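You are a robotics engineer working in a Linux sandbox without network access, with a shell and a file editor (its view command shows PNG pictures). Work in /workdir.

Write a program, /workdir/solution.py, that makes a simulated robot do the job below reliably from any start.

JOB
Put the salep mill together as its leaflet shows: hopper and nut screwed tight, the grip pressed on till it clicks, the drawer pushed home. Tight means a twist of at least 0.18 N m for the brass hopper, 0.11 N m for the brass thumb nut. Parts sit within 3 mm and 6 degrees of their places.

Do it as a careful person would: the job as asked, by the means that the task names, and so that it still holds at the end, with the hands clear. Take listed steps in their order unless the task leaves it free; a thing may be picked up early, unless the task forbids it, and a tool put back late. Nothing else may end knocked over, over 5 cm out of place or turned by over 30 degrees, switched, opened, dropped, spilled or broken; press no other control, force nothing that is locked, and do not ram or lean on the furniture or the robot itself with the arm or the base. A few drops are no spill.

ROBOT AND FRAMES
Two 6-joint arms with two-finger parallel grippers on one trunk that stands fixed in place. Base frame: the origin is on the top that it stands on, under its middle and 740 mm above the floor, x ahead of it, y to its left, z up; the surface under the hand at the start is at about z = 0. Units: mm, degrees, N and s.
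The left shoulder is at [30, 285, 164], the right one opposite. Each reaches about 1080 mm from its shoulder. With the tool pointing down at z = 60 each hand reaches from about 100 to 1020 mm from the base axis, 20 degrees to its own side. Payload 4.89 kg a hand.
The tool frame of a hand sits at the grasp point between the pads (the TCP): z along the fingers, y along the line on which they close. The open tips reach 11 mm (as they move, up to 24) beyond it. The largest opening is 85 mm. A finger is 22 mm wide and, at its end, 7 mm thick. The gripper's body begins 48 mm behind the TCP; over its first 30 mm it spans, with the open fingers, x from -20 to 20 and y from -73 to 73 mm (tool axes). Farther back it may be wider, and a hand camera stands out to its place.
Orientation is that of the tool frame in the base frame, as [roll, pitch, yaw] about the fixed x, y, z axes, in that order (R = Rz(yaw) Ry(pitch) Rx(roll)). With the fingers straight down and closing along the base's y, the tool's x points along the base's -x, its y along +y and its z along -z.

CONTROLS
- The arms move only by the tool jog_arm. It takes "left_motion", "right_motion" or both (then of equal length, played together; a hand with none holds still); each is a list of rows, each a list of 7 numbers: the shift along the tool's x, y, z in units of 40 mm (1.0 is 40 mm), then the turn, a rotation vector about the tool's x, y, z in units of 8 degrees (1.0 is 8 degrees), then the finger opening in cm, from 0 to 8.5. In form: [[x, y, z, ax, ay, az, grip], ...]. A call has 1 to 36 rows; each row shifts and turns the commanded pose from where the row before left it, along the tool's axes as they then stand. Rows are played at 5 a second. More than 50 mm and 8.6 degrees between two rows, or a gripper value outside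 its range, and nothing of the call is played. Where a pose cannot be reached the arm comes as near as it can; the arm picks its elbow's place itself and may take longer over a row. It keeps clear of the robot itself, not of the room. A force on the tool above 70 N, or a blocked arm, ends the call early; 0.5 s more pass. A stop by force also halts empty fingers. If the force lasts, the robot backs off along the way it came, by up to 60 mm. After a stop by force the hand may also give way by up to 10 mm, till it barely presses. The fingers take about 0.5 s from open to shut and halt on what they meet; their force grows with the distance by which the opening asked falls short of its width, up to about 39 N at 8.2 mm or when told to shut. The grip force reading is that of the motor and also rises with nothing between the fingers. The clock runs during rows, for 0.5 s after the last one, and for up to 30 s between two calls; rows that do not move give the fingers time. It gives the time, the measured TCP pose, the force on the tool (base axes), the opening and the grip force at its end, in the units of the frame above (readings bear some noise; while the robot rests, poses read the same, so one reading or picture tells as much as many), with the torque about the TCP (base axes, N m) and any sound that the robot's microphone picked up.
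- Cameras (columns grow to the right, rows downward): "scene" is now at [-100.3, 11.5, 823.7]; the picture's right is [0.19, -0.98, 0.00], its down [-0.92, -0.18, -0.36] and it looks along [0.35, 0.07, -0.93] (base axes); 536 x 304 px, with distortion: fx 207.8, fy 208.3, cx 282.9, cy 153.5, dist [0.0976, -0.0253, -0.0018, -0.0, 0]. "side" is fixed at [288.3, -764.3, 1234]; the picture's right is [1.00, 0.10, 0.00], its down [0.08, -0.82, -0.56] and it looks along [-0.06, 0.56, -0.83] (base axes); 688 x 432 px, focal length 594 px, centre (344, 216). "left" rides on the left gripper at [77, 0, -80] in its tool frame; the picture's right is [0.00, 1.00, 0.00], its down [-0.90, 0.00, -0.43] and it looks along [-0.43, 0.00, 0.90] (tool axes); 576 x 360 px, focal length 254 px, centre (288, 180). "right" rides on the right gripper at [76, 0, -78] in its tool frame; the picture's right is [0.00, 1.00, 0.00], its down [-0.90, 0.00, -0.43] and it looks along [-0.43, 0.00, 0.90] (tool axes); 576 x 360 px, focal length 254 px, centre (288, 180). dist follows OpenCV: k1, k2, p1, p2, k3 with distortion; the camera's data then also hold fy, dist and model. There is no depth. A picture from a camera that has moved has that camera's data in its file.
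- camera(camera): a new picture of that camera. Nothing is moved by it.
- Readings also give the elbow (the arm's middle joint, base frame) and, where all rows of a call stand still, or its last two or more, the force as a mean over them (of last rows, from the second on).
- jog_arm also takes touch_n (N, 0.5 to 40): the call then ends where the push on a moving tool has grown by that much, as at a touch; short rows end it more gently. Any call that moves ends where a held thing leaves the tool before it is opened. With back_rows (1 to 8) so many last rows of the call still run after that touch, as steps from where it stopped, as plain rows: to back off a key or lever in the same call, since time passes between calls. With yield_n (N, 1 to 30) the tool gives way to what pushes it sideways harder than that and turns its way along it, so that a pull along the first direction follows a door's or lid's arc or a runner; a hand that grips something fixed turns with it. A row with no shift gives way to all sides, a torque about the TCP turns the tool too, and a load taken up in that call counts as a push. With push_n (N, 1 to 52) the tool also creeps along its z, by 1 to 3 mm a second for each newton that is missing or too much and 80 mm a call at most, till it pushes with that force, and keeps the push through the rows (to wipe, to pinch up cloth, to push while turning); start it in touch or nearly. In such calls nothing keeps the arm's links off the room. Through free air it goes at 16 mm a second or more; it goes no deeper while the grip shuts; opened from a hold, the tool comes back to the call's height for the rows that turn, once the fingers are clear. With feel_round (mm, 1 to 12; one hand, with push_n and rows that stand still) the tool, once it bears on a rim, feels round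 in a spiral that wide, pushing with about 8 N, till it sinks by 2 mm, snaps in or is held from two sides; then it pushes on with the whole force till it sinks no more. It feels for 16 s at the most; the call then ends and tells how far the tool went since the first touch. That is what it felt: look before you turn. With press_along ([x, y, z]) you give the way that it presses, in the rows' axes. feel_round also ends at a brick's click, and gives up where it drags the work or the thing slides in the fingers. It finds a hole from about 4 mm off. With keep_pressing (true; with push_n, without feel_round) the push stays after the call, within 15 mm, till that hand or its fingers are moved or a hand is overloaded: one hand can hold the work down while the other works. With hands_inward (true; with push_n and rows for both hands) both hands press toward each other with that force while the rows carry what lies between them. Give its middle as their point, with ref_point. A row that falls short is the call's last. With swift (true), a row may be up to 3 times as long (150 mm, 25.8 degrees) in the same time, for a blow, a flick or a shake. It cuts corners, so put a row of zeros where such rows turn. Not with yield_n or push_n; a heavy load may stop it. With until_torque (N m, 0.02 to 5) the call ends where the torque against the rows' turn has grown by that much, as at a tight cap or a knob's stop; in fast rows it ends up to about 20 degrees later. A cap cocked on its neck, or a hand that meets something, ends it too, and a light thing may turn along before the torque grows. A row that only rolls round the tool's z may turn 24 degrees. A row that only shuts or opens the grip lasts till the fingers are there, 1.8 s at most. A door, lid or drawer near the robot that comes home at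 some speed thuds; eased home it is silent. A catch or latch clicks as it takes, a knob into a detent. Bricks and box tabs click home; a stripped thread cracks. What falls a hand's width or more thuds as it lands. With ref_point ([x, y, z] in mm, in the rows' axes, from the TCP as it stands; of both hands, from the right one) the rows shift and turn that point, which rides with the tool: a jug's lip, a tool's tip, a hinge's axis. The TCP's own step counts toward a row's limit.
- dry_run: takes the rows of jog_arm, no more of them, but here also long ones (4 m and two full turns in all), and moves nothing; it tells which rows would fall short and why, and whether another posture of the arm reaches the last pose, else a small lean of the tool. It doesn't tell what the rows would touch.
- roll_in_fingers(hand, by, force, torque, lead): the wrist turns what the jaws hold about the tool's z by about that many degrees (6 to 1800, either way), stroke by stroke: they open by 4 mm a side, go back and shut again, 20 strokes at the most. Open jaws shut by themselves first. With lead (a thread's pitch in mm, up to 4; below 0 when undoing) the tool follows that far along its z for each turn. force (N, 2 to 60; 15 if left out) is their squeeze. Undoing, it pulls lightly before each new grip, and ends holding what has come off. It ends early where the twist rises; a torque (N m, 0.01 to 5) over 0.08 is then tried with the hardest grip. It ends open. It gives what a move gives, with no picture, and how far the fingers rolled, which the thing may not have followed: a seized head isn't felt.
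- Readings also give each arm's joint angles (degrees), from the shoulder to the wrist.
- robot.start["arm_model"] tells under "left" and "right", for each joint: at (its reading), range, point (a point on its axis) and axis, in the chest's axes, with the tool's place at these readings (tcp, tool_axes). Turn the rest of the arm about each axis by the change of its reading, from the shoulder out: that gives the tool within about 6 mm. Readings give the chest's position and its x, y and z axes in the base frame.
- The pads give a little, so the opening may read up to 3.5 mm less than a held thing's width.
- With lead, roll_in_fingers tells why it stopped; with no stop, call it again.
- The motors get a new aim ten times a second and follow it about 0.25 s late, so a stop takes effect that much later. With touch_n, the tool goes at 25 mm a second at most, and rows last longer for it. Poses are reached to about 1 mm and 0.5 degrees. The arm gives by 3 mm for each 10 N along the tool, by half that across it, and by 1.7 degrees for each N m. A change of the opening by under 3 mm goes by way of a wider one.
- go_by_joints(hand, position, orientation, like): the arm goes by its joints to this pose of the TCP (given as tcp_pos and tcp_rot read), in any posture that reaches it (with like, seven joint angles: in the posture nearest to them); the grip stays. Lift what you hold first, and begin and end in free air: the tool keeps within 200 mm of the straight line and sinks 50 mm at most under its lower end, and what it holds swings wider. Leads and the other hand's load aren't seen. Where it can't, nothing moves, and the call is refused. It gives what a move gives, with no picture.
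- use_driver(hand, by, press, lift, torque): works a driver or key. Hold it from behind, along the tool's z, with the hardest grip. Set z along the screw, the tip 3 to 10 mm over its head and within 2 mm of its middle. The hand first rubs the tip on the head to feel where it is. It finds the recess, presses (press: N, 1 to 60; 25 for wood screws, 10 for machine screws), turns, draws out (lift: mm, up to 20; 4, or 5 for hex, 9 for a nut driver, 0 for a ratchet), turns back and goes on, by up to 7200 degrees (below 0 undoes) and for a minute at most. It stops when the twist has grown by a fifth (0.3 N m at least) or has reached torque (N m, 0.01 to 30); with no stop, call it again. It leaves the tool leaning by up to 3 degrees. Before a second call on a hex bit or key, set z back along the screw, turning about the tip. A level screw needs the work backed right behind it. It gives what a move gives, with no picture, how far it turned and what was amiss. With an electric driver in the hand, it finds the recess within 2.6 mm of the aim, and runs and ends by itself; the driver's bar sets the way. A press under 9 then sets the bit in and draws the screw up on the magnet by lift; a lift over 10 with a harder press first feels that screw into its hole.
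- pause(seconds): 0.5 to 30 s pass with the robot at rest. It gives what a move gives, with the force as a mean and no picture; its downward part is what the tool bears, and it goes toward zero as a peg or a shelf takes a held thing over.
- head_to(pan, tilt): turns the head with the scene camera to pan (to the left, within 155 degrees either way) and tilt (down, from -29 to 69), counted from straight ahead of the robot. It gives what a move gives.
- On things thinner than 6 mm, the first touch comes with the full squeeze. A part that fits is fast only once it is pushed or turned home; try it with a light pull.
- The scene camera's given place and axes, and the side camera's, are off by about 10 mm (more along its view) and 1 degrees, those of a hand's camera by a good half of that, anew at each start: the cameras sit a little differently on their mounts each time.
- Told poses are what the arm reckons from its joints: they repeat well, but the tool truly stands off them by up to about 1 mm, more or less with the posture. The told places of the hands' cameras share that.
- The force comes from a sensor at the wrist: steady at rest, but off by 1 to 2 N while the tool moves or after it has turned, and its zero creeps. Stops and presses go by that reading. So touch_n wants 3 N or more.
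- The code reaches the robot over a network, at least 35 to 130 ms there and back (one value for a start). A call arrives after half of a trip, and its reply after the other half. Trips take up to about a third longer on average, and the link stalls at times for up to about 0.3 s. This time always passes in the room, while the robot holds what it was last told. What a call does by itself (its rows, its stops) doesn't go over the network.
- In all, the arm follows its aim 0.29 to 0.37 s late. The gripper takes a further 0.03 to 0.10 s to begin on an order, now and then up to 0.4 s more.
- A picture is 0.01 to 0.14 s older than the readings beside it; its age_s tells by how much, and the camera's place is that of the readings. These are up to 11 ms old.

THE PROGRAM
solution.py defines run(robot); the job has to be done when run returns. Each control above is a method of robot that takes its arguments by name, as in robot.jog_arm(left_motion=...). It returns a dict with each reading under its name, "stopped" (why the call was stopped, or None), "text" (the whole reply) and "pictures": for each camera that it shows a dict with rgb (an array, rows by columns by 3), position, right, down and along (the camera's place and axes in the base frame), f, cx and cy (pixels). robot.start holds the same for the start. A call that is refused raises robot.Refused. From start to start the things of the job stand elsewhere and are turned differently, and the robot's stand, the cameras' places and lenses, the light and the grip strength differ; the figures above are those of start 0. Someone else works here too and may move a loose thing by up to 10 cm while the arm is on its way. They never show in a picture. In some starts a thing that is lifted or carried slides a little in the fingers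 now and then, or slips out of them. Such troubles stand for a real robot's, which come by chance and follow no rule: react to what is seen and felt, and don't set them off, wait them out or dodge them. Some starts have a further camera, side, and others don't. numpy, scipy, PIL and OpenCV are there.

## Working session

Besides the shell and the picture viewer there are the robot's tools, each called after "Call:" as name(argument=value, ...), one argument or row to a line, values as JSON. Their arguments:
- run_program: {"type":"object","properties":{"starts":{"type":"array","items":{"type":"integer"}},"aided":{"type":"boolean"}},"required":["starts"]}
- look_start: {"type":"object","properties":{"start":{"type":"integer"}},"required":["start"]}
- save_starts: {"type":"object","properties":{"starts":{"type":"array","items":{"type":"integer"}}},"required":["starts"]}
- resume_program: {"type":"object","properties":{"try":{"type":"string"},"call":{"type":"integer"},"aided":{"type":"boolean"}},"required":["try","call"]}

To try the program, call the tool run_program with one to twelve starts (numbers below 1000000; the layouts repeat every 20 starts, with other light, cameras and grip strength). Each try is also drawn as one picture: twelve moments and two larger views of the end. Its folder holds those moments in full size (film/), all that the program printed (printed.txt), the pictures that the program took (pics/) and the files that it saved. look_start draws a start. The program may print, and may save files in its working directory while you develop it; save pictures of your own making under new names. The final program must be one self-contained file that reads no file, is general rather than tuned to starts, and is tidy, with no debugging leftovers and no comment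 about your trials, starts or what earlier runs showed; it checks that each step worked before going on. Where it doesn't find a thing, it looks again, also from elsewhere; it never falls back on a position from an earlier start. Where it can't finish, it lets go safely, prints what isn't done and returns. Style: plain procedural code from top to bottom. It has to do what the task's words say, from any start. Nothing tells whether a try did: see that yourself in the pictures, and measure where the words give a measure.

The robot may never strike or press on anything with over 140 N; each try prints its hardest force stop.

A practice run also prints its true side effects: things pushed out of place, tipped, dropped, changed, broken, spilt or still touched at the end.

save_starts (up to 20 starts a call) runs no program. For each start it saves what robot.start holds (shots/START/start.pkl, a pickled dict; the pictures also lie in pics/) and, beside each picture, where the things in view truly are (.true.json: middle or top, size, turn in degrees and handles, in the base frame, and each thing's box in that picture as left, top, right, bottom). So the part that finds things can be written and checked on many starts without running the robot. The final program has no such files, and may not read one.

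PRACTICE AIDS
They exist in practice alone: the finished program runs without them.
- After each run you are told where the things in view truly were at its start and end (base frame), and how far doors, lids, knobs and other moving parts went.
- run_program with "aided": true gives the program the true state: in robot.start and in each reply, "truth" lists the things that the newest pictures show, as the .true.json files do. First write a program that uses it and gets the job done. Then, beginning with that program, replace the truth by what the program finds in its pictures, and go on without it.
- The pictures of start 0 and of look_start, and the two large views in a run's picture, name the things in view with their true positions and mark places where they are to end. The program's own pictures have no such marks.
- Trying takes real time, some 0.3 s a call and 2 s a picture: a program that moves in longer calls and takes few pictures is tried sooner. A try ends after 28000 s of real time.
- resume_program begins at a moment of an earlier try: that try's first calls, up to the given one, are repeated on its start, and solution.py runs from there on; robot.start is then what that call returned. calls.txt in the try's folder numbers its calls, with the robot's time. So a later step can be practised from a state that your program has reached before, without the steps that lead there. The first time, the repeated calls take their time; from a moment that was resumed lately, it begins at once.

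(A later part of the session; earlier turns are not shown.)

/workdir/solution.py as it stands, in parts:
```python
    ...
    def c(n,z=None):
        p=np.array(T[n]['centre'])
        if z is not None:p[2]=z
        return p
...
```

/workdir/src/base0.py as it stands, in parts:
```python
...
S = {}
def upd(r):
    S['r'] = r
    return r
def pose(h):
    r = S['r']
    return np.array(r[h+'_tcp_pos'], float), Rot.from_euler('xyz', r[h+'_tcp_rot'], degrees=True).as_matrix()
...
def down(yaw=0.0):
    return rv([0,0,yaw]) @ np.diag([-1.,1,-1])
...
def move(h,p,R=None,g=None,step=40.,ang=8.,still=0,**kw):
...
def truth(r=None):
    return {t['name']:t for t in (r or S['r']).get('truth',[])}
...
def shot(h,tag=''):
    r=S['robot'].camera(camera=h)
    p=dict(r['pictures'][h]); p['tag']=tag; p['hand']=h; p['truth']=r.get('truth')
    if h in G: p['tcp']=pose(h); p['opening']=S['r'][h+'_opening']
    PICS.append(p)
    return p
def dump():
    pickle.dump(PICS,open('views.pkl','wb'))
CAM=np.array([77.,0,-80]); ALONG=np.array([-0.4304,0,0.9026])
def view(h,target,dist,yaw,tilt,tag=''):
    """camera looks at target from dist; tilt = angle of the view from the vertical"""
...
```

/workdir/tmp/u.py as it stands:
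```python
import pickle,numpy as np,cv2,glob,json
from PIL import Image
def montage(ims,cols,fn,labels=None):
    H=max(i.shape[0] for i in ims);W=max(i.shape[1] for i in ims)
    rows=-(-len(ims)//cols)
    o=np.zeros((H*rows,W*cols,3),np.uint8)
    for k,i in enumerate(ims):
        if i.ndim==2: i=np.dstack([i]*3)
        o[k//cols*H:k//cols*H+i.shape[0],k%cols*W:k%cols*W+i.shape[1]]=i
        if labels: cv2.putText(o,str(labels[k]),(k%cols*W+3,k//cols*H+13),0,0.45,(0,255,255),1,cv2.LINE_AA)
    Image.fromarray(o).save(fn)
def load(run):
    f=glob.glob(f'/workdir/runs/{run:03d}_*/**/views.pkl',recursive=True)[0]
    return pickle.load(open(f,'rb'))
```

Call:
run_program(
  starts=[17],
  aided=true,
)

```text
start 17: the program ran to its end; ended at 182 s after 136 calls; force stops 0; side effects: none; picture: runs/005_start17/film.png
truly, at the start (base frame, mm): mill box middle [305.0, -9.0, 40.0], turned -132.0 degrees; powder drawer middle [446.0, 220.0, 27.0], turned 23.0 degrees; burr spindle middle [486.0, 338.0, 53.0], turned -169.0 degrees; ring burr middle [546.0, 247.0, 10.0], turned 97.0 degrees; hopper cover middle [401.0, -170.0, 21.0], turned -172.0 degrees; mill crank middle [495.0, -334.0, 13.0], turned -173.0 degrees; brass hopper middle [246.0, 143.0, 38.0], turned -28.0 degrees; brass thumb nut middle [255.0, -256.0, 20.0], turned -108.0 degrees; wooden grip middle [392.0, -276.0, 26.0], turned -54.0 degrees; mill leaflet middle [620.0, -7.0, 133.0], turned -90.0 degrees; crank board middle [378.0, -222.0, 16.0], turned -90.0 degrees; burr board middle [378.0, 208.0, 16.0], turned -90.0 degrees
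truly, at the end (base frame, mm): mill box middle [305.0, -9.0, 40.0], turned -132.0 degrees; powder drawer middle [446.0, 220.0, 27.0], turned 23.0 degrees; burr spindle middle [486.0, 338.0, 53.0], turned -169.0 degrees; ring burr middle [546.0, 247.0, 10.0], turned 97.0 degrees; hopper cover middle [372.0, -169.0, 21.0], turned -178.0 degrees; mill crank middle [495.0, -334.0, 13.0], turned -173.0 degrees; brass hopper middle [246.0, 143.0, 38.0], turned -28.0 degrees; brass thumb nut middle [219.0, -241.0, 20.0], turned -113.0 degrees; wooden grip middle [353.0, -273.0, 26.0], turned -59.0 degrees; crank board middle [344.0, -218.0, 16.0], turned -95.0 degrees; burr board middle [378.0, 208.0, 16.0], turned -90.0 degrees; purple t-shirt middle [317.0, -745.0, 29.0], its own corners (two of the hem, then the upper outer ends) [[338.0, -696.0, 2.0], [332.0, -762.0, 1.0], [336.0, -828.0, 1.0], [280.0, -679.0, 1.0]], the middle of its top edge [306.0, -797.0, 24.0], 20% lying open
 [-6.6, 2.3, 0.0, 122.3, 124.3, 90.5, -6.7] 76.6
burr spindle_0_0 err [ 0.8 -0.3 -0.2] [-0.14 -0.1   0.09] [-5.3, 18.2, 0.0, 103.6, 96.4, 92.2, -4.7] 78.7
burr spindle_60_25 err [ 0.2 -0.1  0.2] [ 0.1 -0.1  0.2] [-10.0, 0.1, 0.0, 124.5, 124.2, 89.6, 50.1] 81.7
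burr spindle_0_65 err [ 0.  -0.3 -0.5] [0.08 0.3  0.46] [-11.7, 2.5, 0.0, 155.7, 197.4, 82.6, -8.6] 88.7
burr spindle_30_65 err [ 0.7 -0.   0.3] [ 0.12 -0.1  -0.46] [5.7, 6.3, 0.0, 147.6, 187.6, 111.8, 28.6] 90.8
hopper cover_0_25 err [0.5 0.4 0.8] [ 0.4  0.  -0. ] [16.5, 8.0, 0.0, 129.4, 137.0, 89.5, 16.5] 100.3
hopper cover_0_0 err [ 0.7 -0.5  0.3] [-0.26  0.2  -0.09] [13.3, 20.8, 0.0, 113.0, 109.0, 84.6, 12.1] 102.3
hopper cover_60_25 err [-0.1  0.9 -0.6] [ 0.3 -0.2 -0. ] [20.1, 7.8, 0.0, 128.8, 135.9, 90.2, -39.8] 105.4
hopper cover_20_50 err [-0.7 -0.4  0.7] [ 0.36  0.2  -0.09] [16.8, 4.8, 0.0, 147.6, 177.1, 88.4, -2.8] 107.9
brass thumb nut_0_25 err [-0.3 -0.4  0.2] [ 0.1 -0.1  0.1] [7.2, -20.1, 0.0, 153.0, 132.3, 89.8, 7.1] 115.1
brass thumb nut_0_0 err [-0.5  0.2 -0.2] [-0.3 -0.2  0. ] [5.3, 0.5, 0.0, 139.0, 113.9, 88.1, 4.8] 117.2
brass thumb nut_60_25 err [ 0.3 -0.3  0.3] [0.  0.2 0. ] [12.9, -20.3, 0.0, 152.3, 131.7, 90.2, -47.1] 120.2
brass thumb nut_20_50 err [ 0.7 10.5 -2.3] [  5.44 -15.32  24.87] [7.5, -28.8, 0.0, 158.8, 138.0, 86.3, -37.7] 121.7
wooden grip_0_25 err [-0.4 -0.2  0.4] [-0.  0.  0.] [1.5, -0.4, 0.0, 137.6, 136.7, 89.9, 1.5] 129.1
wooden grip_0_0 err [ 0.7 -0.4 -0. ] [ 0.1 -0.   0. ] [1.1, 14.8, 0.0, 120.5, 109.9, 89.4, 1.0] 131.2
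wooden grip_60_25 err [-0.5  0.4 -0.5] [-0.3 -0.3  0. ] [5.6, -1.5, 0.0, 138.0, 136.2, 90.8, -54.4] 134.2
wooden grip_20_50 err [ 0.2 -0.7  0.8] [ 0.42  0.2  -0.18] [-5.5, -7.7, 0.0, 156.8, 171.6, 79.2, -23.2] 136.7
mill crank_0_25 err [ 0.2 -0.6 -0.1] [-0.   0.3  0.1] [-6.1, 12.3, 0.0, 126.2, 138.3, 90.0, -6.2] 143.5
mill crank_0_0 err [-0.1  0.1  0.8] [-0.21 -0.   -0.18] [-4.8, 25.9, 0.0, 106.6, 107.1, 92.2, -4.1] 145.6
mill crank_60_25 err [ 0.6 -0.2 -0.6] [ 0.2  0.1 -0.1] [-3.4, 10.8, 0.0, 127.3, 137.7, 90.3, -63.3] 148.6
mill crank_20_50 err [-0.8 -0.3  0.1] [-0.22 -0.1   0.18] [-13.0, 7.7, 0.0, 145.2, 173.8, 77.2, -30.7] 151.1
mill crank_-83_50 err [-0.   0.  -0.4] [ 0.06 -0.2  -0.09] [5.7, 12.6, 0.0, 128.4, 141.7, 114.3, 88.7] 155.0
mill crank_-83_25 err [0.2 0.1 0.5] [ 0.1 -0.1 -0. ] [-10.1, 9.0, 0.0, 130.4, 139.4, 89.4, 72.9] 157.1
mill crank_-83_0 err [ 0.2 -0.6  0.2] [0.06 0.5  0.09] [-23.6, 14.0, 0.0, 129.3, 129.9, 68.6, 56.8] 159.2
```

```bash
cd /workdir; python3 -c "
import sys;sys.path.insert(0,'tmp')
from u import *
V=load(5)
for i,v in enumerate(V): print(i,v['tag'],[t['centre'] for t in v['truth'] if t['name']=='crank board'],np.round(v['tcp'][0]))
def g(a): return (255*(a/255.)**0.6).astype(np.uint8)
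ids=[3,5,7,9,12,13,15,17,18,19,20,22]
ims=[cv2.resize(g(V[i]['rgb'][::-1,::-1][30:330,138:438]),None,fx=1.6,fy=1.6,interpolation=cv2.INTER_CUBIC) for i in ids]
montage(ims,4,'tmp/m.png',ids)
" | tail -22
```

```text
29 brass thumb nut_0_0 [[378.0, -222.0, 16.0]] [ 290. -256.   29.]
30 brass thumb nut_60_25 [[378.0, -222.0, 16.0]] [ 267. -236.   58.]
31 brass thumb nut_20_50 [[378.0, -222.0, 16.0]] [ 266. -242.   59.]
32 wooden grip_0_25 [[378.0, -222.0, 16.0]] [ 417. -276.   58.]
33 wooden grip_0_0 [[378.0, -222.0, 16.0]] [ 428. -276.   35.]
34 wooden grip_60_25 [[378.0, -222.0, 16.0]] [ 403. -255.   62.]
35 wooden grip_20_50 [[378.0, -222.0, 16.0]] [ 403. -273.   67.]
36 mill crank_0_25 [[378.0, -222.0, 16.0]] [ 521. -335.   43.]
37 mill crank_0_0 [[378.0, -222.0, 16.0]] [ 530. -334.   20.]
38 mill crank_60_25 [[344.0, -218.0, 16.0]] [ 507. -314.   47.]
39 mill crank_20_50 [[344.0, -218.0, 16.0]] [ 505. -330.   51.]
40 mill crank_-83_50 [[344.0, -218.0, 16.0]] [ 496. -341.   54.]
41 mill crank_-83_25 [[344.0, -218.0, 16.0]] [ 498. -359.   44.]
42 mill crank_-83_0 [[344.0, -218.0, 16.0]] [ 500. -369.   20.]
43 g60 [[344.0, -218.0, 16.0]] [400. 400. 300.]
44 g60 [[344.0, -218.0, 16.0]] [ 400. -400.  300.]
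45 g40 [[344.0, -218.0, 16.0]] [400. 400. 300.]
46 g40 [[344.0, -218.0, 16.0]] [ 400. -400.  300.]
47 g20 [[344.0, -218.0, 16.0]] [400. 400. 300.]
48 g20 [[344.0, -218.0, 16.0]] [ 400. -400.  300.]
49 g0 [[344.0, -218.0, 16.0]] [400. 400. 300.]
50 g0 [[344.0, -218.0, 16.0]] [ 400. -400.  300.]
```

View /workdir/tmp/m.png

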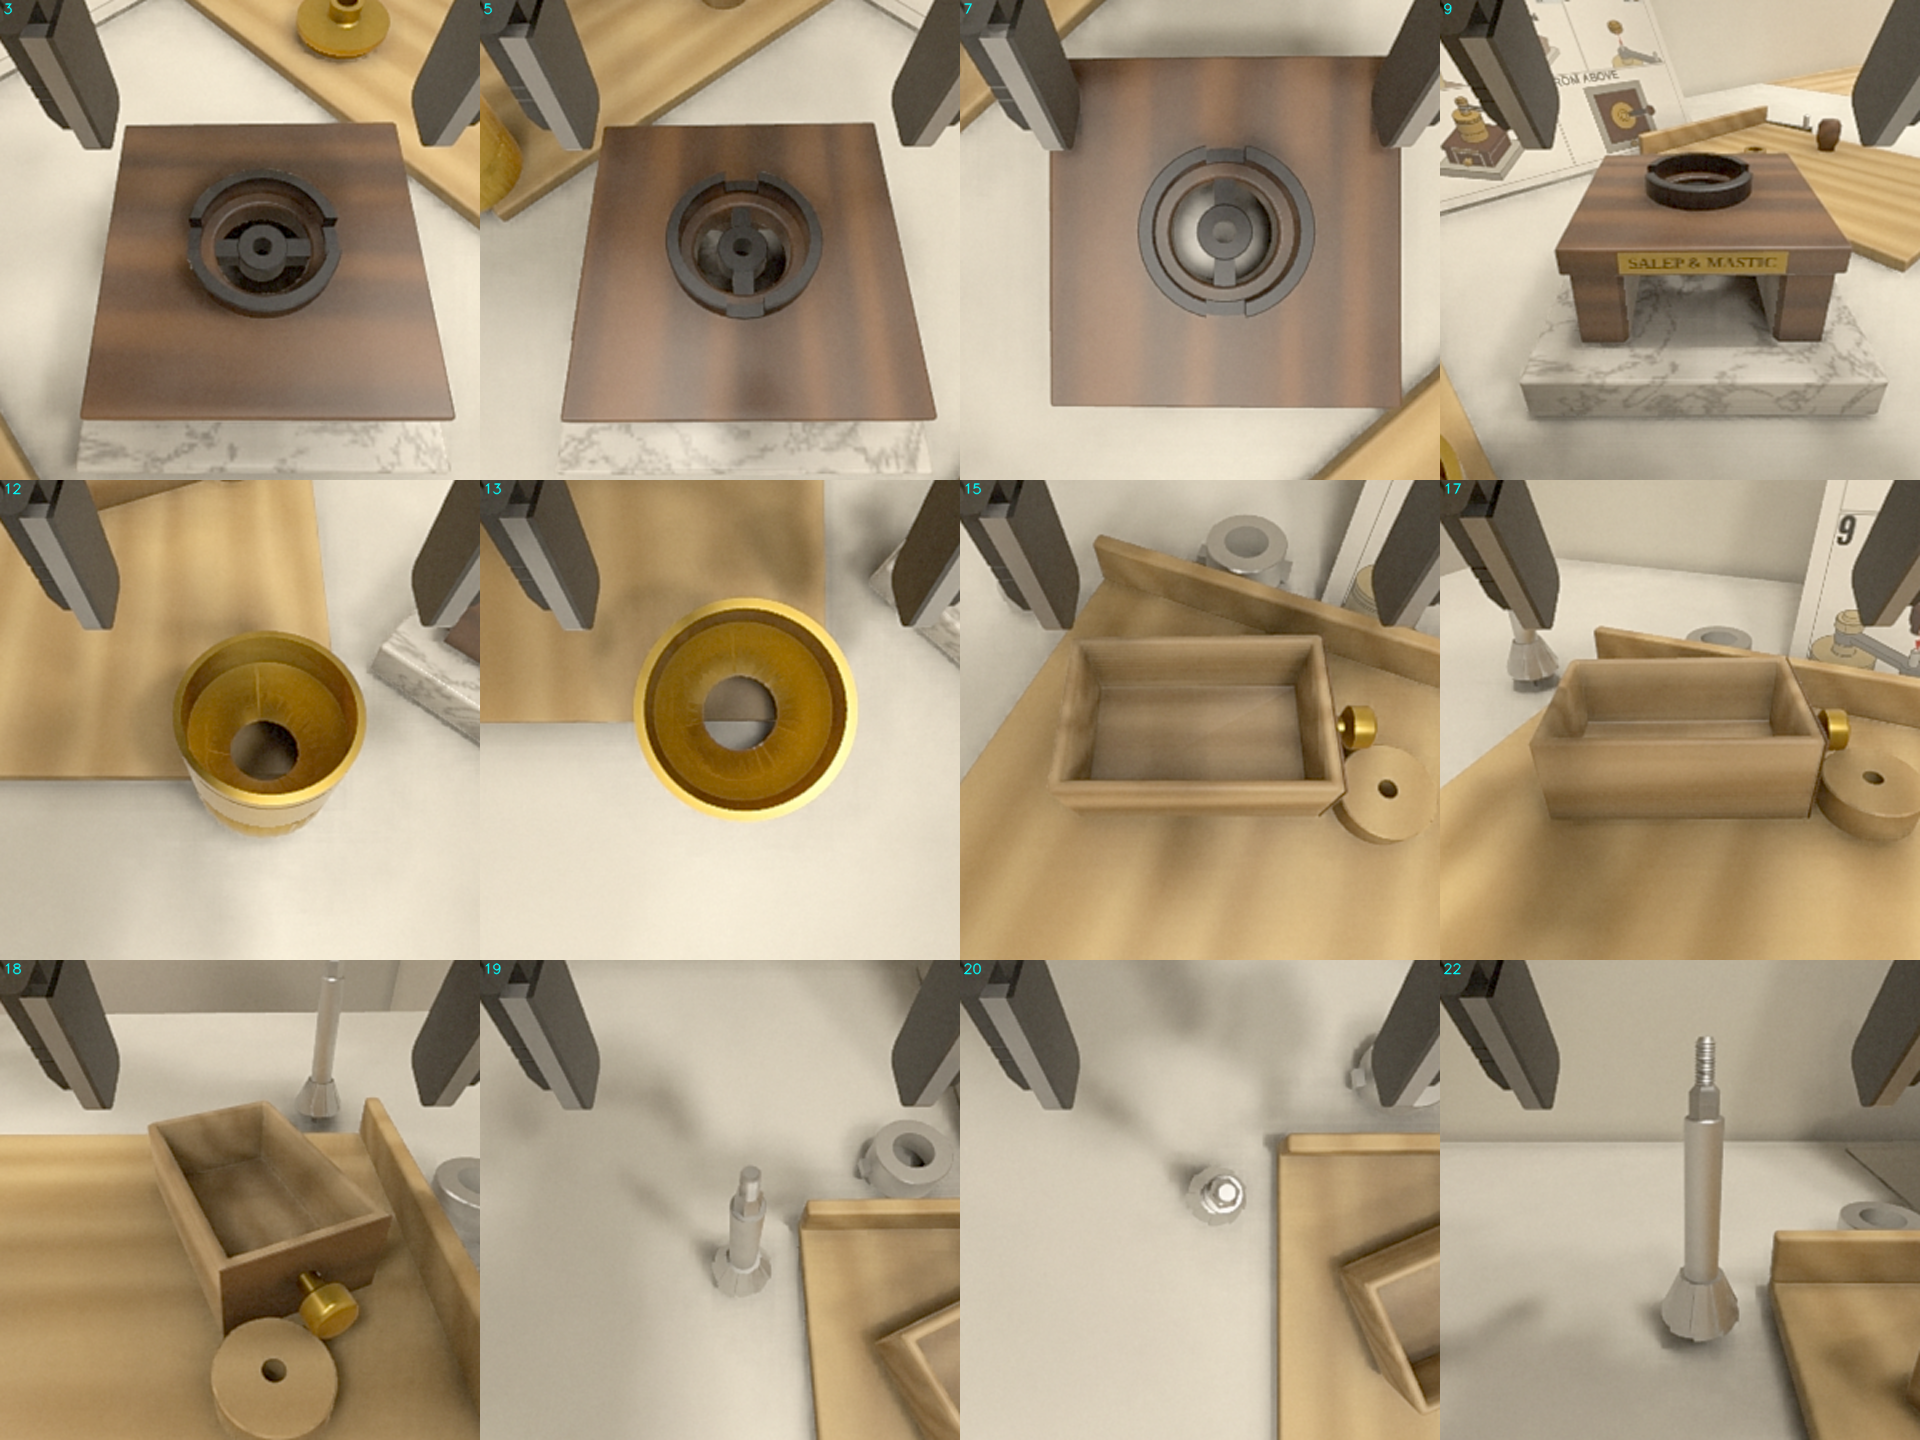

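```bash
cd /workdir && python3 -c "
import sys;sys.path.insert(0,'tmp')
from u import *
V=load(5)
def g(a): return (255*(a/255.)**0.6).astype(np.uint8)
ids=[24,25,27,28,32,35,37,40]
ims=[cv2.resize(g(V[i]['rgb'][::-1,::-1][75:285,183:393]),None,fx=2,fy=2,interpolation=cv2.INTER_CUBIC) for i in ids]
ims+=[cv2.resize(g(V[i]['rgb']),(420,262),interpolation=cv2.INTER_AREA) for i in (1,45,47,49)]
montage(ims,4,'tmp/m.png',ids+[1,45,47,49])
im=Image.open('tmp/m.png');im.crop((0,0,1680,1102)).save('tmp/m.png')
"
```

```text
(no output)
```

View /workdir/tmp/m.png

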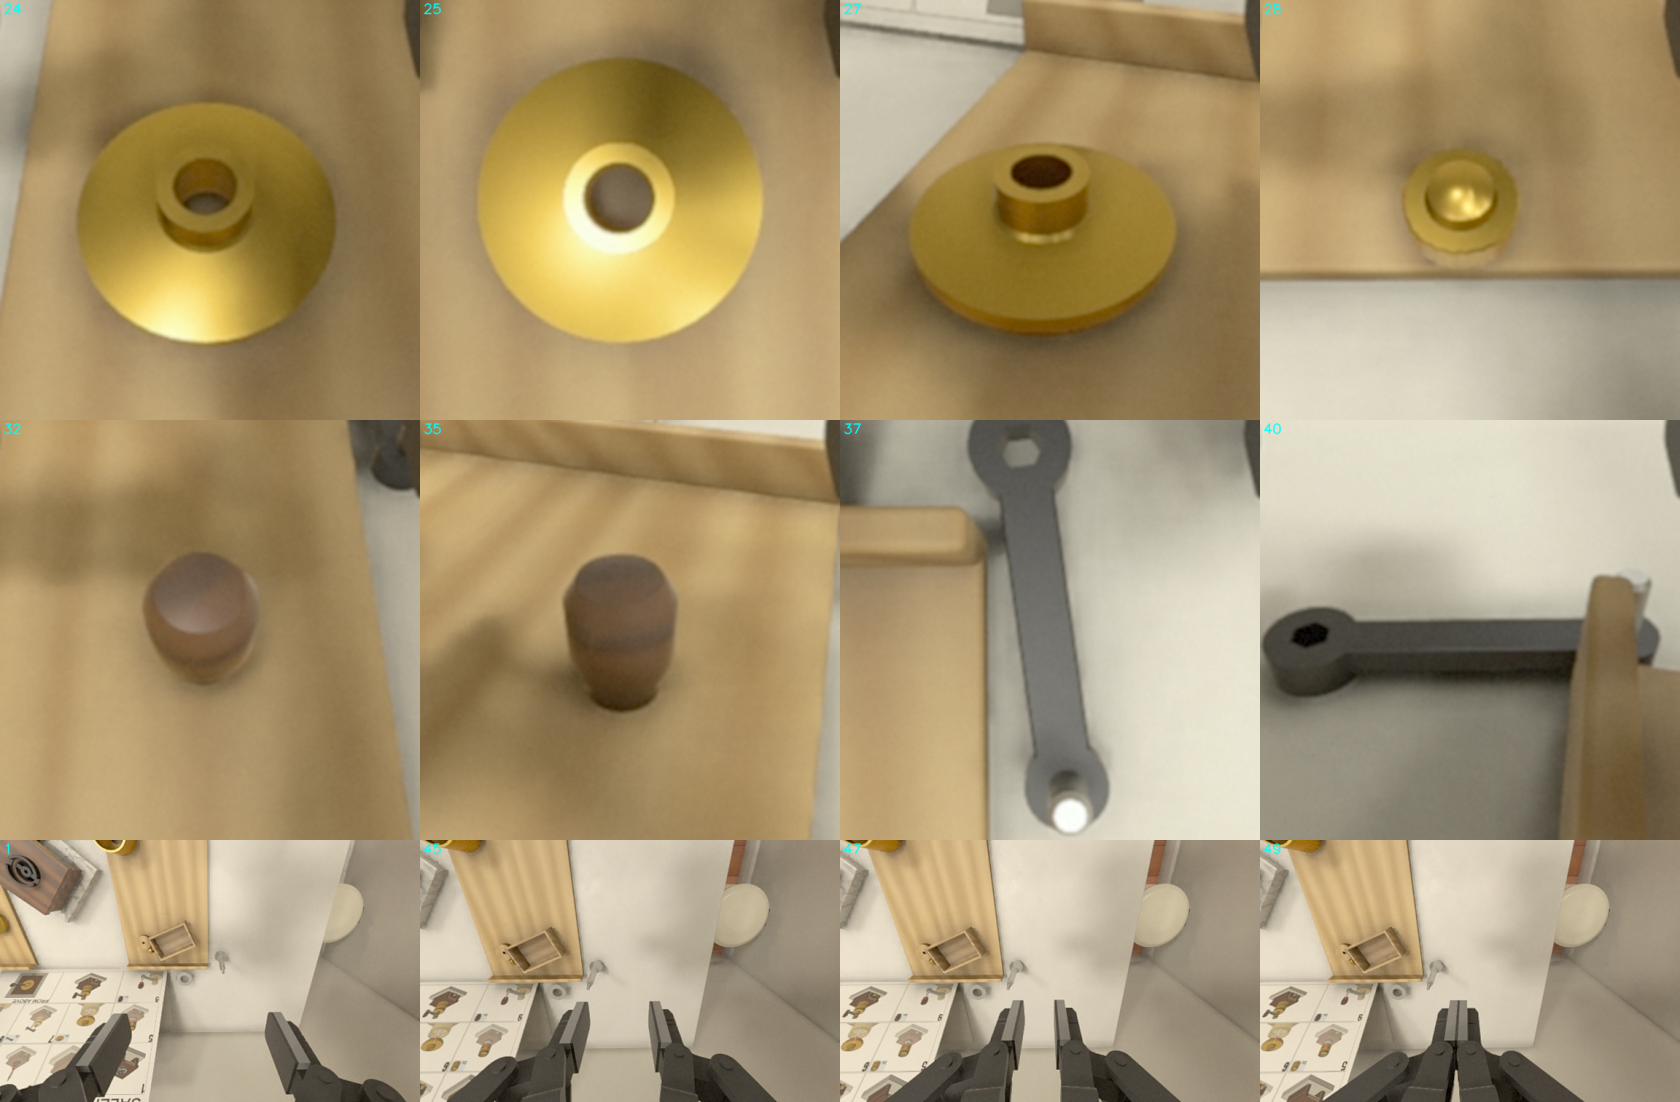

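```bash
cd /workdir && cat > tmp/ba.py <<'E'
import sys;sys.path.insert(0,'/workdir/tmp')
from u import *
from scipy.optimize import least_squares
from scipy.spatial.transform import Rotation as Rot
def camRt(v,c=np.zeros(7)):
    R=np.array([v['right'],v['down'],v['along']]).T
    U,_,Vt=np.linalg.svd(R);R=U@Vt
    return R@Rot.from_rotvec(c[3:6],degrees=True).as_matrix(), np.array(v['position'])+R@c[:3], v['f']*(1+c[6]/100)
def matches(V):
    sift=cv2.SIFT_create(contrastThreshold=0.02,enable_precise_upscale=True)
    K=[sift.detectAndCompute(cv2.cvtColor(v['rgb'],cv2.COLOR_RGB2GRAY),None) for v in V]
    bf=cv2.BFMatcher();M=[]
    for i in range(len(V)):
        for j in range(i):
            if np.linalg.norm(np.array(V[i]['position'])-V[j]['position'])<15: continue
            m=[a for a,b in bf.knnMatch(K[i][1],K[j][1],k=2) if a.distance<0.7*b.distance]
            if not m: continue
            a=np.array([K[i][0][x.queryIdx].pt for x in m]);b=np.array([K[j][0][x.trainIdx].pt for x in m]);s=np.array([K[i][0][x.queryIdx].size for x in m])
            k=(np.linalg.norm(a-b,axis=1)>5)&(s<8)
            if k.sum()>8: M.append((i,j,a[k],b[k]))
    return M
def res(c,V,M):
    C=[camRt(v,c) for v in V];o=[]
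    for i,j,a,b in M:
        Ri,ti,f=C[i];Rj,tj,_=C[j]
        da=np.c_[(a-[287.5,179.5])/f,np.ones(len(a))]@Ri.T;db=np.c_[(b-[287.5,179.5])/f,np.ones(len(a))]@Rj.T
        t=tj-ti
        la=np.cross(t,db)@Ri;lb=np.cross(t,da)@Rj
        o.append(f*(np.cross(t,db)*da).sum(1)/np.sqrt((la[:,:2]**2).sum(1)+(lb[:,:2]**2).sum(1)))
    return np.concatenate(o)
if __name__=='__main__':
  A=load(int(sys.argv[1]))
  for h in('left','right'):
    V=[v for v in A if v['hand']==h]
    for v in V[:3]:
        p,R=v['tcp'];Rc,t,_=camRt(v);print(np.round(R.T@(t-p),2),np.round(Rot.from_matrix(R.T@Rc).as_euler('xyz',degrees=True),2))
    M=matches(V)
    for fixf in(0,1):
        s=least_squares(lambda c:np.r_[res(c,V,M),c[6]*fixf*np.ones(1000)],np.zeros(7),loss='cauchy',f_scale=2)
        s=least_squares(lambda c:np.r_[res(c,V,M),c[6]*fixf*np.ones(1000)],s.x,loss='cauchy',f_scale=0.5)
        r=res(s.x,V,M);print(h,len(r),np.round(s.x,2),np.median(abs(r)),np.median(abs(res(np.zeros(7),V,M))))
E
python3 tmp/ba.py 5
```

```text
[ 77.72   0.96 -79.77] [-2.548e+01  3.000e-02  9.001e+01]
[ 78.08  -1.46 -79.43] [-25.51   0.14  90.01]
[ 78.45   0.08 -79.55] [-2.555e+01  3.000e-02  9.002e+01]
left 5029 [ 4.94 -2.78 -0.33 -0.04  1.07  0.2  -0.38] 57.525325413767185 58.13255267885902
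left 5029 [ 5.16 -2.77 -0.88 -0.07  1.01  0.21 -0.  ] 57.58658705453509 58.13255267885902
[ 76.82  -0.26 -79.37] [-2.544e+01 -5.000e-02  9.003e+01]
[ 77.2   -0.54 -79.54] [-2.558e+01 -4.000e-02  9.003e+01]
[ 76.93  -0.58 -79.44] [-2.559e+01 -2.000e-02  8.998e+01]
right 1492 [-1.6  -3.51 13.16  0.19  0.14  0.24 -0.24] 19.726377621293008 19.603252825527726
right 1492 [-1.85 -0.15  4.25  0.32  0.02  0.01  0.  ] 19.73332384954719 19.603252825527726
```

```bash
cd /workdir && cat > tmp/t1.py <<'E'
from ba import *
A=load(5)
for h in('left','right'):
    V=[v for v in A if v['hand']==h]
    a=np.vstack([np.c_[v['tcp'][1],np.eye(3)] for v in V]);b=np.concatenate([v['position']-v['tcp'][0] for v in V])
    x=np.linalg.lstsq(a,b,rcond=None)[0];print(h,x.round(2),(a@x-b).std())
    e=np.array([Rot.from_matrix(v['tcp'][1].T@camRt(v)[0]).as_euler('xyz',degrees=True) for v in V]);print(e.mean(0).round(3),e.std(0).round(3))
    V=[v for v in V if v['opening']>80]
    M=matches(V)
    M2=[]
    for m in M:
        r=res(np.zeros(7),V,[m]);k=abs(r)<25
        if k.sum()>8 and k.mean()>0.4: M2.append((m[0],m[1],m[2][k],m[3][k]))
    M=M2;print(len(M))
    for sub in (0,1):
      if sub:
        for v in V: v['position']=v['position']-x[3:]
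      for fixf in(0,1):
        s=least_squares(lambda c:np.r_[res(c,V,M),c[6]*fixf*np.ones(1000)],np.zeros(7),loss='cauchy',f_scale=2)
        s=least_squares(lambda c:np.r_[res(c,V,M),c[6]*fixf*np.ones(1000)],s.x,loss='cauchy',f_scale=0.5)
        r=res(s.x,V,M);print(h,sub,len(r),np.round(s.x,2),np.median(abs(r)).round(2),np.median(abs(res(np.zeros(7),V,M))).round(2))
for s in range(20):
    d=pickle.load(open(f'/workdir/shots/{s}/start.pkl','rb'))
    print(s,[ (np.round(Rot.from_euler('xyz',d[h+'_tcp_rot'],degrees=True).as_matrix().T@(d['pictures'][h]['position']-d[h+'_tcp_pos']),1).tolist(),np.round(np.array(d['arm_model'][h]['tcp'])+[0,0,164]-d[h+'_tcp_pos'],1).tolist(),d['arm_model'][h]['point'][0]) for h in('left','right')])
E
cd tmp; python3 t1.py
```

```text
left [ 7.689e+01  1.000e-02 -7.992e+01 -1.210e+00  1.010e+00 -4.300e-01] 0.150028443501086
[-2.5564e+01 -2.3000e-02  9.0021e+01] [0.041 0.068 0.025]
31
left 0 525 [ 5.34 -2.53 -0.45 -0.01  0.95  0.24 -0.27] 0.31 4.25
left 0 525 [ 5.31 -2.61 -0.92 -0.07  0.96  0.23 -0.  ] 0.31 4.25
left 1 525 [ 5.34 -2.53 -0.45 -0.01  0.95  0.24 -0.27] 0.31 4.25
left 1 525 [ 5.31 -2.61 -0.92 -0.07  0.96  0.23 -0.  ] 0.31 4.25
right [ 76.93  -0.   -79.76  -0.09  -0.55  -0.29] 0.1577345324250455
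[-2.5554e+01 -2.4000e-02  9.0022e+01] [0.051 0.052 0.034]
1
right 0 18 [ 9.907000e+02 -2.714816e+04  1.423370e+04 -3.757000e+01 -8.910000e+00
 -8.926000e+01  1.217963e+04] 0.08 0.34
right 0 18 [-1.03420e+02  2.35452e+03 -1.23389e+03 -1.47900e+01 -1.50000e+00
 -6.47000e+00  0.00000e+00] 0.08 0.34
right 1 18 [ 1.365810e+03 -2.790026e+04  1.459744e+04 -3.428000e+01 -1.119000e+01
 -9.259000e+01  1.416296e+04] 0.08 0.34
right 1 18 [ -66.22 1465.21 -767.79  -14.78   -1.98   -6.31    0.  ] 0.08 0.34
0 [([77.5, 1.3, -79.4], [0.2, 0.1, -0.2], [60.0, 420.0, 0.0]), ([75.9, -0.4, -77.3], [0.0, 0.0, -0.1], [60.0, -420.0, 0.0])]
1 [([77.9, 0.4, -79.4], [-0.1, -0.1, -0.1], [60.0, 420.0, 0.0]), ([76.8, -0.4, -79.9], [0.0, 0.0, 0.2], [60.0, -420.0, 0.0])]
2 [([77.3, -1.2, -79.7], [0.1, 0.1, 0.2], [60.0, 420.0, 0.0]), ([76.3, 0.1, -79.3], [0.1, 0.0, -0.1], [60.0, -420.0, 0.0])]
3 [([77.8, -1.3, -79.5], [0.0, 0.1, 0.0], [60.0, 420.0, 0.0]), ([76.3, -0.0, -79.6], [0.1, 0.0, 0.1], [60.0, -420.0, 0.0])]
4 [([78.0, -0.6, -79.9], [0.2, 0.0, 0.3], [60.0, 420.0, 0.0]), ([76.8, -0.1, -79.4], [-0.3, 0.2, 0.0], [60.0, -420.0, 0.0])]
5 [([76.5, 0.7, -79.7], [0.1, -0.1, 0.1], [60.0, 420.0, 0.0]), ([77.4, -0.1, -79.6], [0.0, 0.0, 0.0], [60.0, -420.0, 0.0])]
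6 [([76.7, 1.5, -79.4], [0.1, -0.2, 0.0], [60.0, 420.0, 0.0]), ([77.3, -0.2, -79.6], [-0.1, -0.4, 0.1], [60.0, -420.0, 0.0])]
7 [([76.0, -0.9, -79.7], [0.0, -0.1, 0.1], [60.0, 420.0, 0.0]), ([76.8, 0.0, -79.5], [0.1, -0.1, 0.0], [60.0, -420.0, 0.0])]
8 [([76.1, -0.6, -79.1], [0.0, 0.1, -0.2], [60.0, 420.0, 0.0]), ([76.7, 0.4, -79.6], [0.1, 0.1, 0.1], [60.0, -420.0, 0.0])]
9 [([78.8, 0.2, -79.3], [-0.1, 0.1, 0.0], [60.0, 420.0, 0.0]), ([76.7, -0.5, -79.7], [0.1, 0.0, 0.3], [60.0, -420.0, 0.0])]
10 [([75.6, 1.0, -79.5], [0.0, 0.0, 0.0], [60.0, 420.0, 0.0]), ([77.5, 0.1, -79.4], [0.0, -0.2, 0.1], [60.0, -420.0, 0.0])]
11 [([75.5, 0.3, -79.4], [-0.1, 0.0, 0.2], [60.0, 420.0, 0.0]), ([77.1, 0.1, -79.2], [0.0, -0.2, 0.0], [60.0, -420.0, 0.0])]
12 [([75.9, -0.1, -79.5], [0.0, -0.1, 0.2], [60.0, 420.0, 0.0]), ([77.1, 0.4, -79.4], [0.0, -0.1, 0.1], [60.0, -420.0, 0.0])]
13 [([77.4, -1.1, -79.6], [0.0, 0.1, 0.1], [60.0, 420.0, 0.0]), ([76.7, -0.1, -79.4], [-0.2, -0.2, 0.0], [60.0, -420.0, 0.0])]
14 [([77.4, 1.3, -79.6], [-0.1, 0.0, 0.0], [60.0, 420.0, 0.0]), ([77.2, -0.3, -79.3], [0.1, 0.0, -0.1], [60.0, -420.0, 0.0])]
15 [([76.6, 1.8, -79.5], [0.2, 0.0, 0.1], [60.0, 420.0, 0.0]), ([77.6, -0.4, -79.3], [0.0, -0.4, 0.1], [60.0, -420.0, 0.0])]
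16 [([77.8, -0.6, -79.3], [0.1, 0.0, -0.1], [60.0, 420.0, 0.0]), ([76.7, -0.2, -79.6], [-0.1, 0.2, 0.1], [60.0, -420.0, 0.0])]
17 [([78.0, 1.1, -79.5], [0.1, 0.1, 0.2], [60.0, 420.0, 0.0]), ([77.2, -0.5, -79.6], [-0.1, 0.0, 0.0], [60.0, -420.0, 0.0])]
18 [([78.1, 0.9, -79.5], [0.1, -0.1, 0.2], [60.0, 420.0, 0.0]), ([77.0, -0.6, -79.5], [0.0, 0.0, 0.1], [60.0, -420.0, 0.0])]
19 [([76.5, 1.7, -79.8], [0.0, 0.1, 0.2], [60.0, 420.0, 0.0]), ([77.5, -0.2, -79.4], [0.0, -0.1, 0.0], [60.0, -420.0, 0.0])]
```

```bash
cd /workdir && cat src/base0.py > solution.py; cat >> solution.py <<'E'
def up(h,z=230):
    p,R=pose(h); p[2]=max(p[2],z); move(h,p,R)
def rep(h,tag):
    r=S['r'];print(tag,r['time_s'],r[h+'_tcp_pos'],r[h+'_tcp_rot'],r[h+'_ft_force'],r[h+'_opening'],r[h+'_finger_force'],r['stopped'])
def frame(z,x):
    z=np.array(z,float);z/=np.linalg.norm(z);x=np.array(x,float);x-=z*(x@z);x/=np.linalg.norm(x)
    return np.array([x,np.cross(z,x),z]).T
def run(robot):
    S['robot']=robot; upd(robot.start)
    T=truth()
    up('left',360);up('right',360)
    home={'left':[350,400,300],'right':[350,-400,300]}
    for h in home: move(h,home[h])
    b=np.array(T['mill box']['centre']);b[2]=75
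    for h in home:
        move(h,[b[0],b[1],250],down(-90))
        for d,yaw,tilt in[(150,-90,25.5),(200,-30,25.5),(150,0,10),(200,30,25.5),(150,90,25.5)]:
            view(h,b,d,yaw,tilt,'cal')
        up(h,250);move(h,home[h],down())
    # small moves
    for i in range(6):
        move('left',home['left'],down(),still=2);rep('left','fix')
    for i in range(4):
        upd(robot.jog_arm(left_motion=[[0,0,0,0,0,0,8.5]]*2));rep('left','zero')
    for i in range(6):
        upd(robot.jog_arm(left_motion=[[0,0.2/40,0,0,0,0,8.5]]));rep('left','0.2')
    for i in range(3):
        upd(robot.pause(seconds=0.5));rep('left','pause')
    for n,h,zg,yaw in[('burr spindle','left',92,0),('ring burr','left',38,0),('brass hopper','left',70,0),('hopper cover','left',38,-90),('mill crank','left',36,24),('brass thumb nut','left',28,0),('wooden grip','left',38,0)]:
        c=np.array(T[n]['centre'])
        o='right'
        move(h,[c[0]-20,c[1],230],down(yaw),85,still=1);shot(h,n+' high')
        move(h,[c[0],c[1],zg+50],down(yaw),85 if 'hopper'==n[-6:] else 60 if 'ring' in n else 40,still=2);shot(h,n+' hover')
        move(h,[c[0],c[1],zg],down(yaw),step=15,still=2);shot(h,n+' at')
        move(h,None,None,0,still=3);rep(h,n)
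        move(h,[c[0],c[1],zg+60],down(yaw),step=15);up(h,250);rep(h,n);shot(h,n+' held')
        P=np.array([350,30,300.])
        R=frame([0.6,-0.8,0],[0,0,-1]) if 0 else frame([0.6,-0.8,0],[0,0,-1.])
        move(h,P,down(-53));move(h,P,R,still=2);rep(h,'show')
        mid=P+R[:,2]*(zg-c[2])
        Q=down(-53);d=150 if n=='burr spindle' else 115
        move(o,mid-Q@CAM-(d+80)*Q@np.array([-.2,0,.98]),Q)
        move(o,mid-Q@CAM-d*Q@np.array([-.1,0,.995]),Q,still=2);rep(o,'viewer');p=shot(o,n+' side');p['other']=pose(h)
        up(o,420)
        R2=frame([0.6,-0.8,0.9],[0,0,-1.])
        move(h,P-[0,0,20],R2,still=2);rep(h,'show2')
        mid=P-[0,0,20]+R2[:,2]*(zg-T[n]['foot_top_z'][0])
        Q=down(110)
        move(o,[420,-60,450],Q)
        move(o,mid-Q@CAM-165*Q@ALONG,Q,still=2);rep(o,'viewer');p=shot(o,n+' under');p['other']=pose(h)
        up(o,450);move(o,home[o],down())
        move(h,P,down(-53))
        move(h,[c[0],c[1],230],down(yaw));move(h,[c[0],c[1],zg+10],down(yaw));move(h,[c[0],c[1],zg-3],down(yaw),step=2,touch_n=4);rep(h,'set')
        move(h,None,None,min(85,S['r'][h+'_opening']+15),still=2);up(h,230)
        dump()
E
```

```text
(no output)
```

Call:
run_program(
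  starts=[18],
  aided=true,
)

```text
start 18: the program ran to its end; ended at 408 s after 245 calls; force stops 0; side effects: none; picture: runs/006_start18/film.png
truly, at the start (base frame, mm): mill box middle [338.0, 86.0, 40.0], turned -89.0 degrees; powder drawer middle [253.0, 341.0, 27.0], turned 142.0 degrees; burr spindle middle [195.0, 50.0, 53.0], turned -133.0 degrees; ring burr middle [382.0, 335.0, 20.0], turned -175.0 degrees; hopper cover middle [469.0, 88.0, 11.0], turned 93.0 degrees; mill crank middle [252.0, -112.0, 23.0], turned 114.0 degrees; brass hopper middle [358.0, 211.0, 38.0], turned 163.0 degrees; brass thumb nut middle [424.0, -260.0, 10.0], turned 103.0 degrees; wooden grip middle [484.0, -263.0, 16.0], turned 128.0 degrees; mill leaflet middle [620.0, 93.0, 133.0], turned -90.0 degrees; crank board middle [349.0, -111.0, 16.0], turned -89.0 degrees; burr board middle [362.0, 306.0, 16.0], turned -96.0 degrees
truly, at the end (base frame, mm): mill box middle [294.0, 86.0, 40.0], turned -85.0 degrees; powder drawer middle [253.0, 341.0, 27.0], turned 142.0 degrees; burr spindle middle [193.0, 50.0, 53.0], turned -131.0 degrees; ring burr middle [382.0, 335.0, 20.0], turned -175.0 degrees; hopper cover middle [469.0, 87.0, 11.0], turned 91.0 degrees; mill crank middle [255.0, -116.0, 23.0], turned 115.0 degrees; brass hopper middle [358.0, 211.0, 38.0], turned 162.0 degrees; brass thumb nut middle [424.0, -260.0, 10.0], turned 99.0 degrees; wooden grip middle [485.0, -262.0, 16.0], turned 128.0 degrees; crank board middle [349.0, -111.0, 16.0], turned -89.0 degrees; purple t-shirt middle [317.0, -645.0, 29.0], its own corners (two of the hem, then the upper outer ends) [[338.0, -596.0, 2.0], [332.0, -662.0, 1.0], [336.0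, -728.0, 1.0], [280.0, -579.0, 1.0]], the middle of its top edge [306.0, -697.0, 24.0], 20% lying open; mill leaflet middle [620.0, 93.0, 133.0], turned -90.0 degrees
d in row 3 (left hand): the held thing left the tool; the commanded pose is now the measured one
mill crank 272.8 [251.8, -110.0, 248.9] [-179.9, 0.1, -156.1] [-4.7, 0.1, -1.5] 0.0 17.6 None
show 279.1 [349.9, 29.6, 299.6] [152.9, 89.6, 99.8] [-2.8, -4.9, 3.6] 0.0 17.6 None
viewer 283.8 [397.6, -32.3, 335.0] [-180.0, -0.1, 127.0] [1.0, 1.5, 1.6] 85.1 0.1 None
show2 286.2 [350.4, 28.7, 297.1] [2.2, 81.4, -51.1] [-2.5, -4.8, 4.1] 0.0 18.0 None
viewer 293.1 [358.3, 20.2, 365.9] [-179.9, 0.0, -70.2] [-1.9, -3.5, -2.7] 85.1 0.0 None
STOP stopped in row 4 (left hand): the force on the tool changed by as much as was asked; the commanded pose now lies on the row's line, as far along as the tool got
set 307.0 [252.0, -112.7, 43.9] [-179.8, -0.3, -156.3] [-0.3, 0.0, 0.9] 0.0 17.5 stopped in row 4 (left hand): the force on the tool changed by as much as was asked; the commanded pose now lies on the row's line, as far along as the tool got
brass thumb nut 318.1 [423.7, -260.0, 28.5] [179.8, 0.0, 179.8] [0.9, 0.1, 0.7] 25.8 24.7 None
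brass thumb nut 321.3 [424.7, -258.4, 250.0] [179.8, 0.0, 179.8] [1.1, 0.1, -1.1] 25.8 24.5 None
show 327.2 [350.8, 30.2, 300.2] [35.9, 89.9, -17.5] [2.3, -5.0, 4.1] 25.8 24.7 None
viewer 331.9 [400.9, -37.4, 335.2] [179.8, -0.1, 126.8] [1.3, 1.8, 1.3] 85.1 0.1 None
show2 334.4 [350.3, 29.2, 297.0] [-0.4, 81.5, -53.6] [2.2, -5.0, 4.8] 25.8 24.7 None
viewer 341.3 [360.8, 19.0, 367.4] [-179.9, 0.1, -69.9] [-2.1, -3.8, -2.2] 85.1 0.0 None
STOP stopped in row 7 (left hand): the force on the tool changed by as much as was asked; the commanded pose now lies on the row's line, as far along as the tool got
set 355.7 [424.0, -260.6, 28.8] [180.0, 0.3, 179.7] [0.2, -0.5, 0.9] 25.5 24.4 stopped in row 7 (left hand): the force on the tool changed by as much as was asked; the commanded pose now lies on the row's line, as far along as the tool got
wooden grip 366.7 [484.2, -262.9, 38.0] [179.7, -0.1, -179.8] [-0.2, -0.3, 0.1] 23.6 25.0 None
wooden grip 370.2 [483.8, -263.2, 249.7] [-179.7, 0.0, -179.8] [0.2, -0.5, -0.6] 23.6 24.6 None
show 376.3 [350.1, 29.5, 300.5] [106.2, 89.8, 52.8] [1.2, -4.7, 4.8] 23.6 24.8 None
viewer 381.0 [403.2, -39.9, 334.0] [179.9, 0.1, 127.2] [0.4, 0.5, 1.5] 85.1 0.2 None
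show2 383.5 [350.1, 29.4, 296.7] [2.9, 81.5, -50.4] [1.6, -5.7, 5.0] 23.6 24.5 None
viewer 390.1 [364.4, 13.6, 374.5] [-179.8, 0.3, -69.7] [-2.0, -4.0, -2.4] 85.1 0.1 None
set 404.5 [484.3, -262.9, 36.7] [179.8, 0.1, -179.8] [-0.5, 1.2, 3.2] 23.6 25.1 None
```

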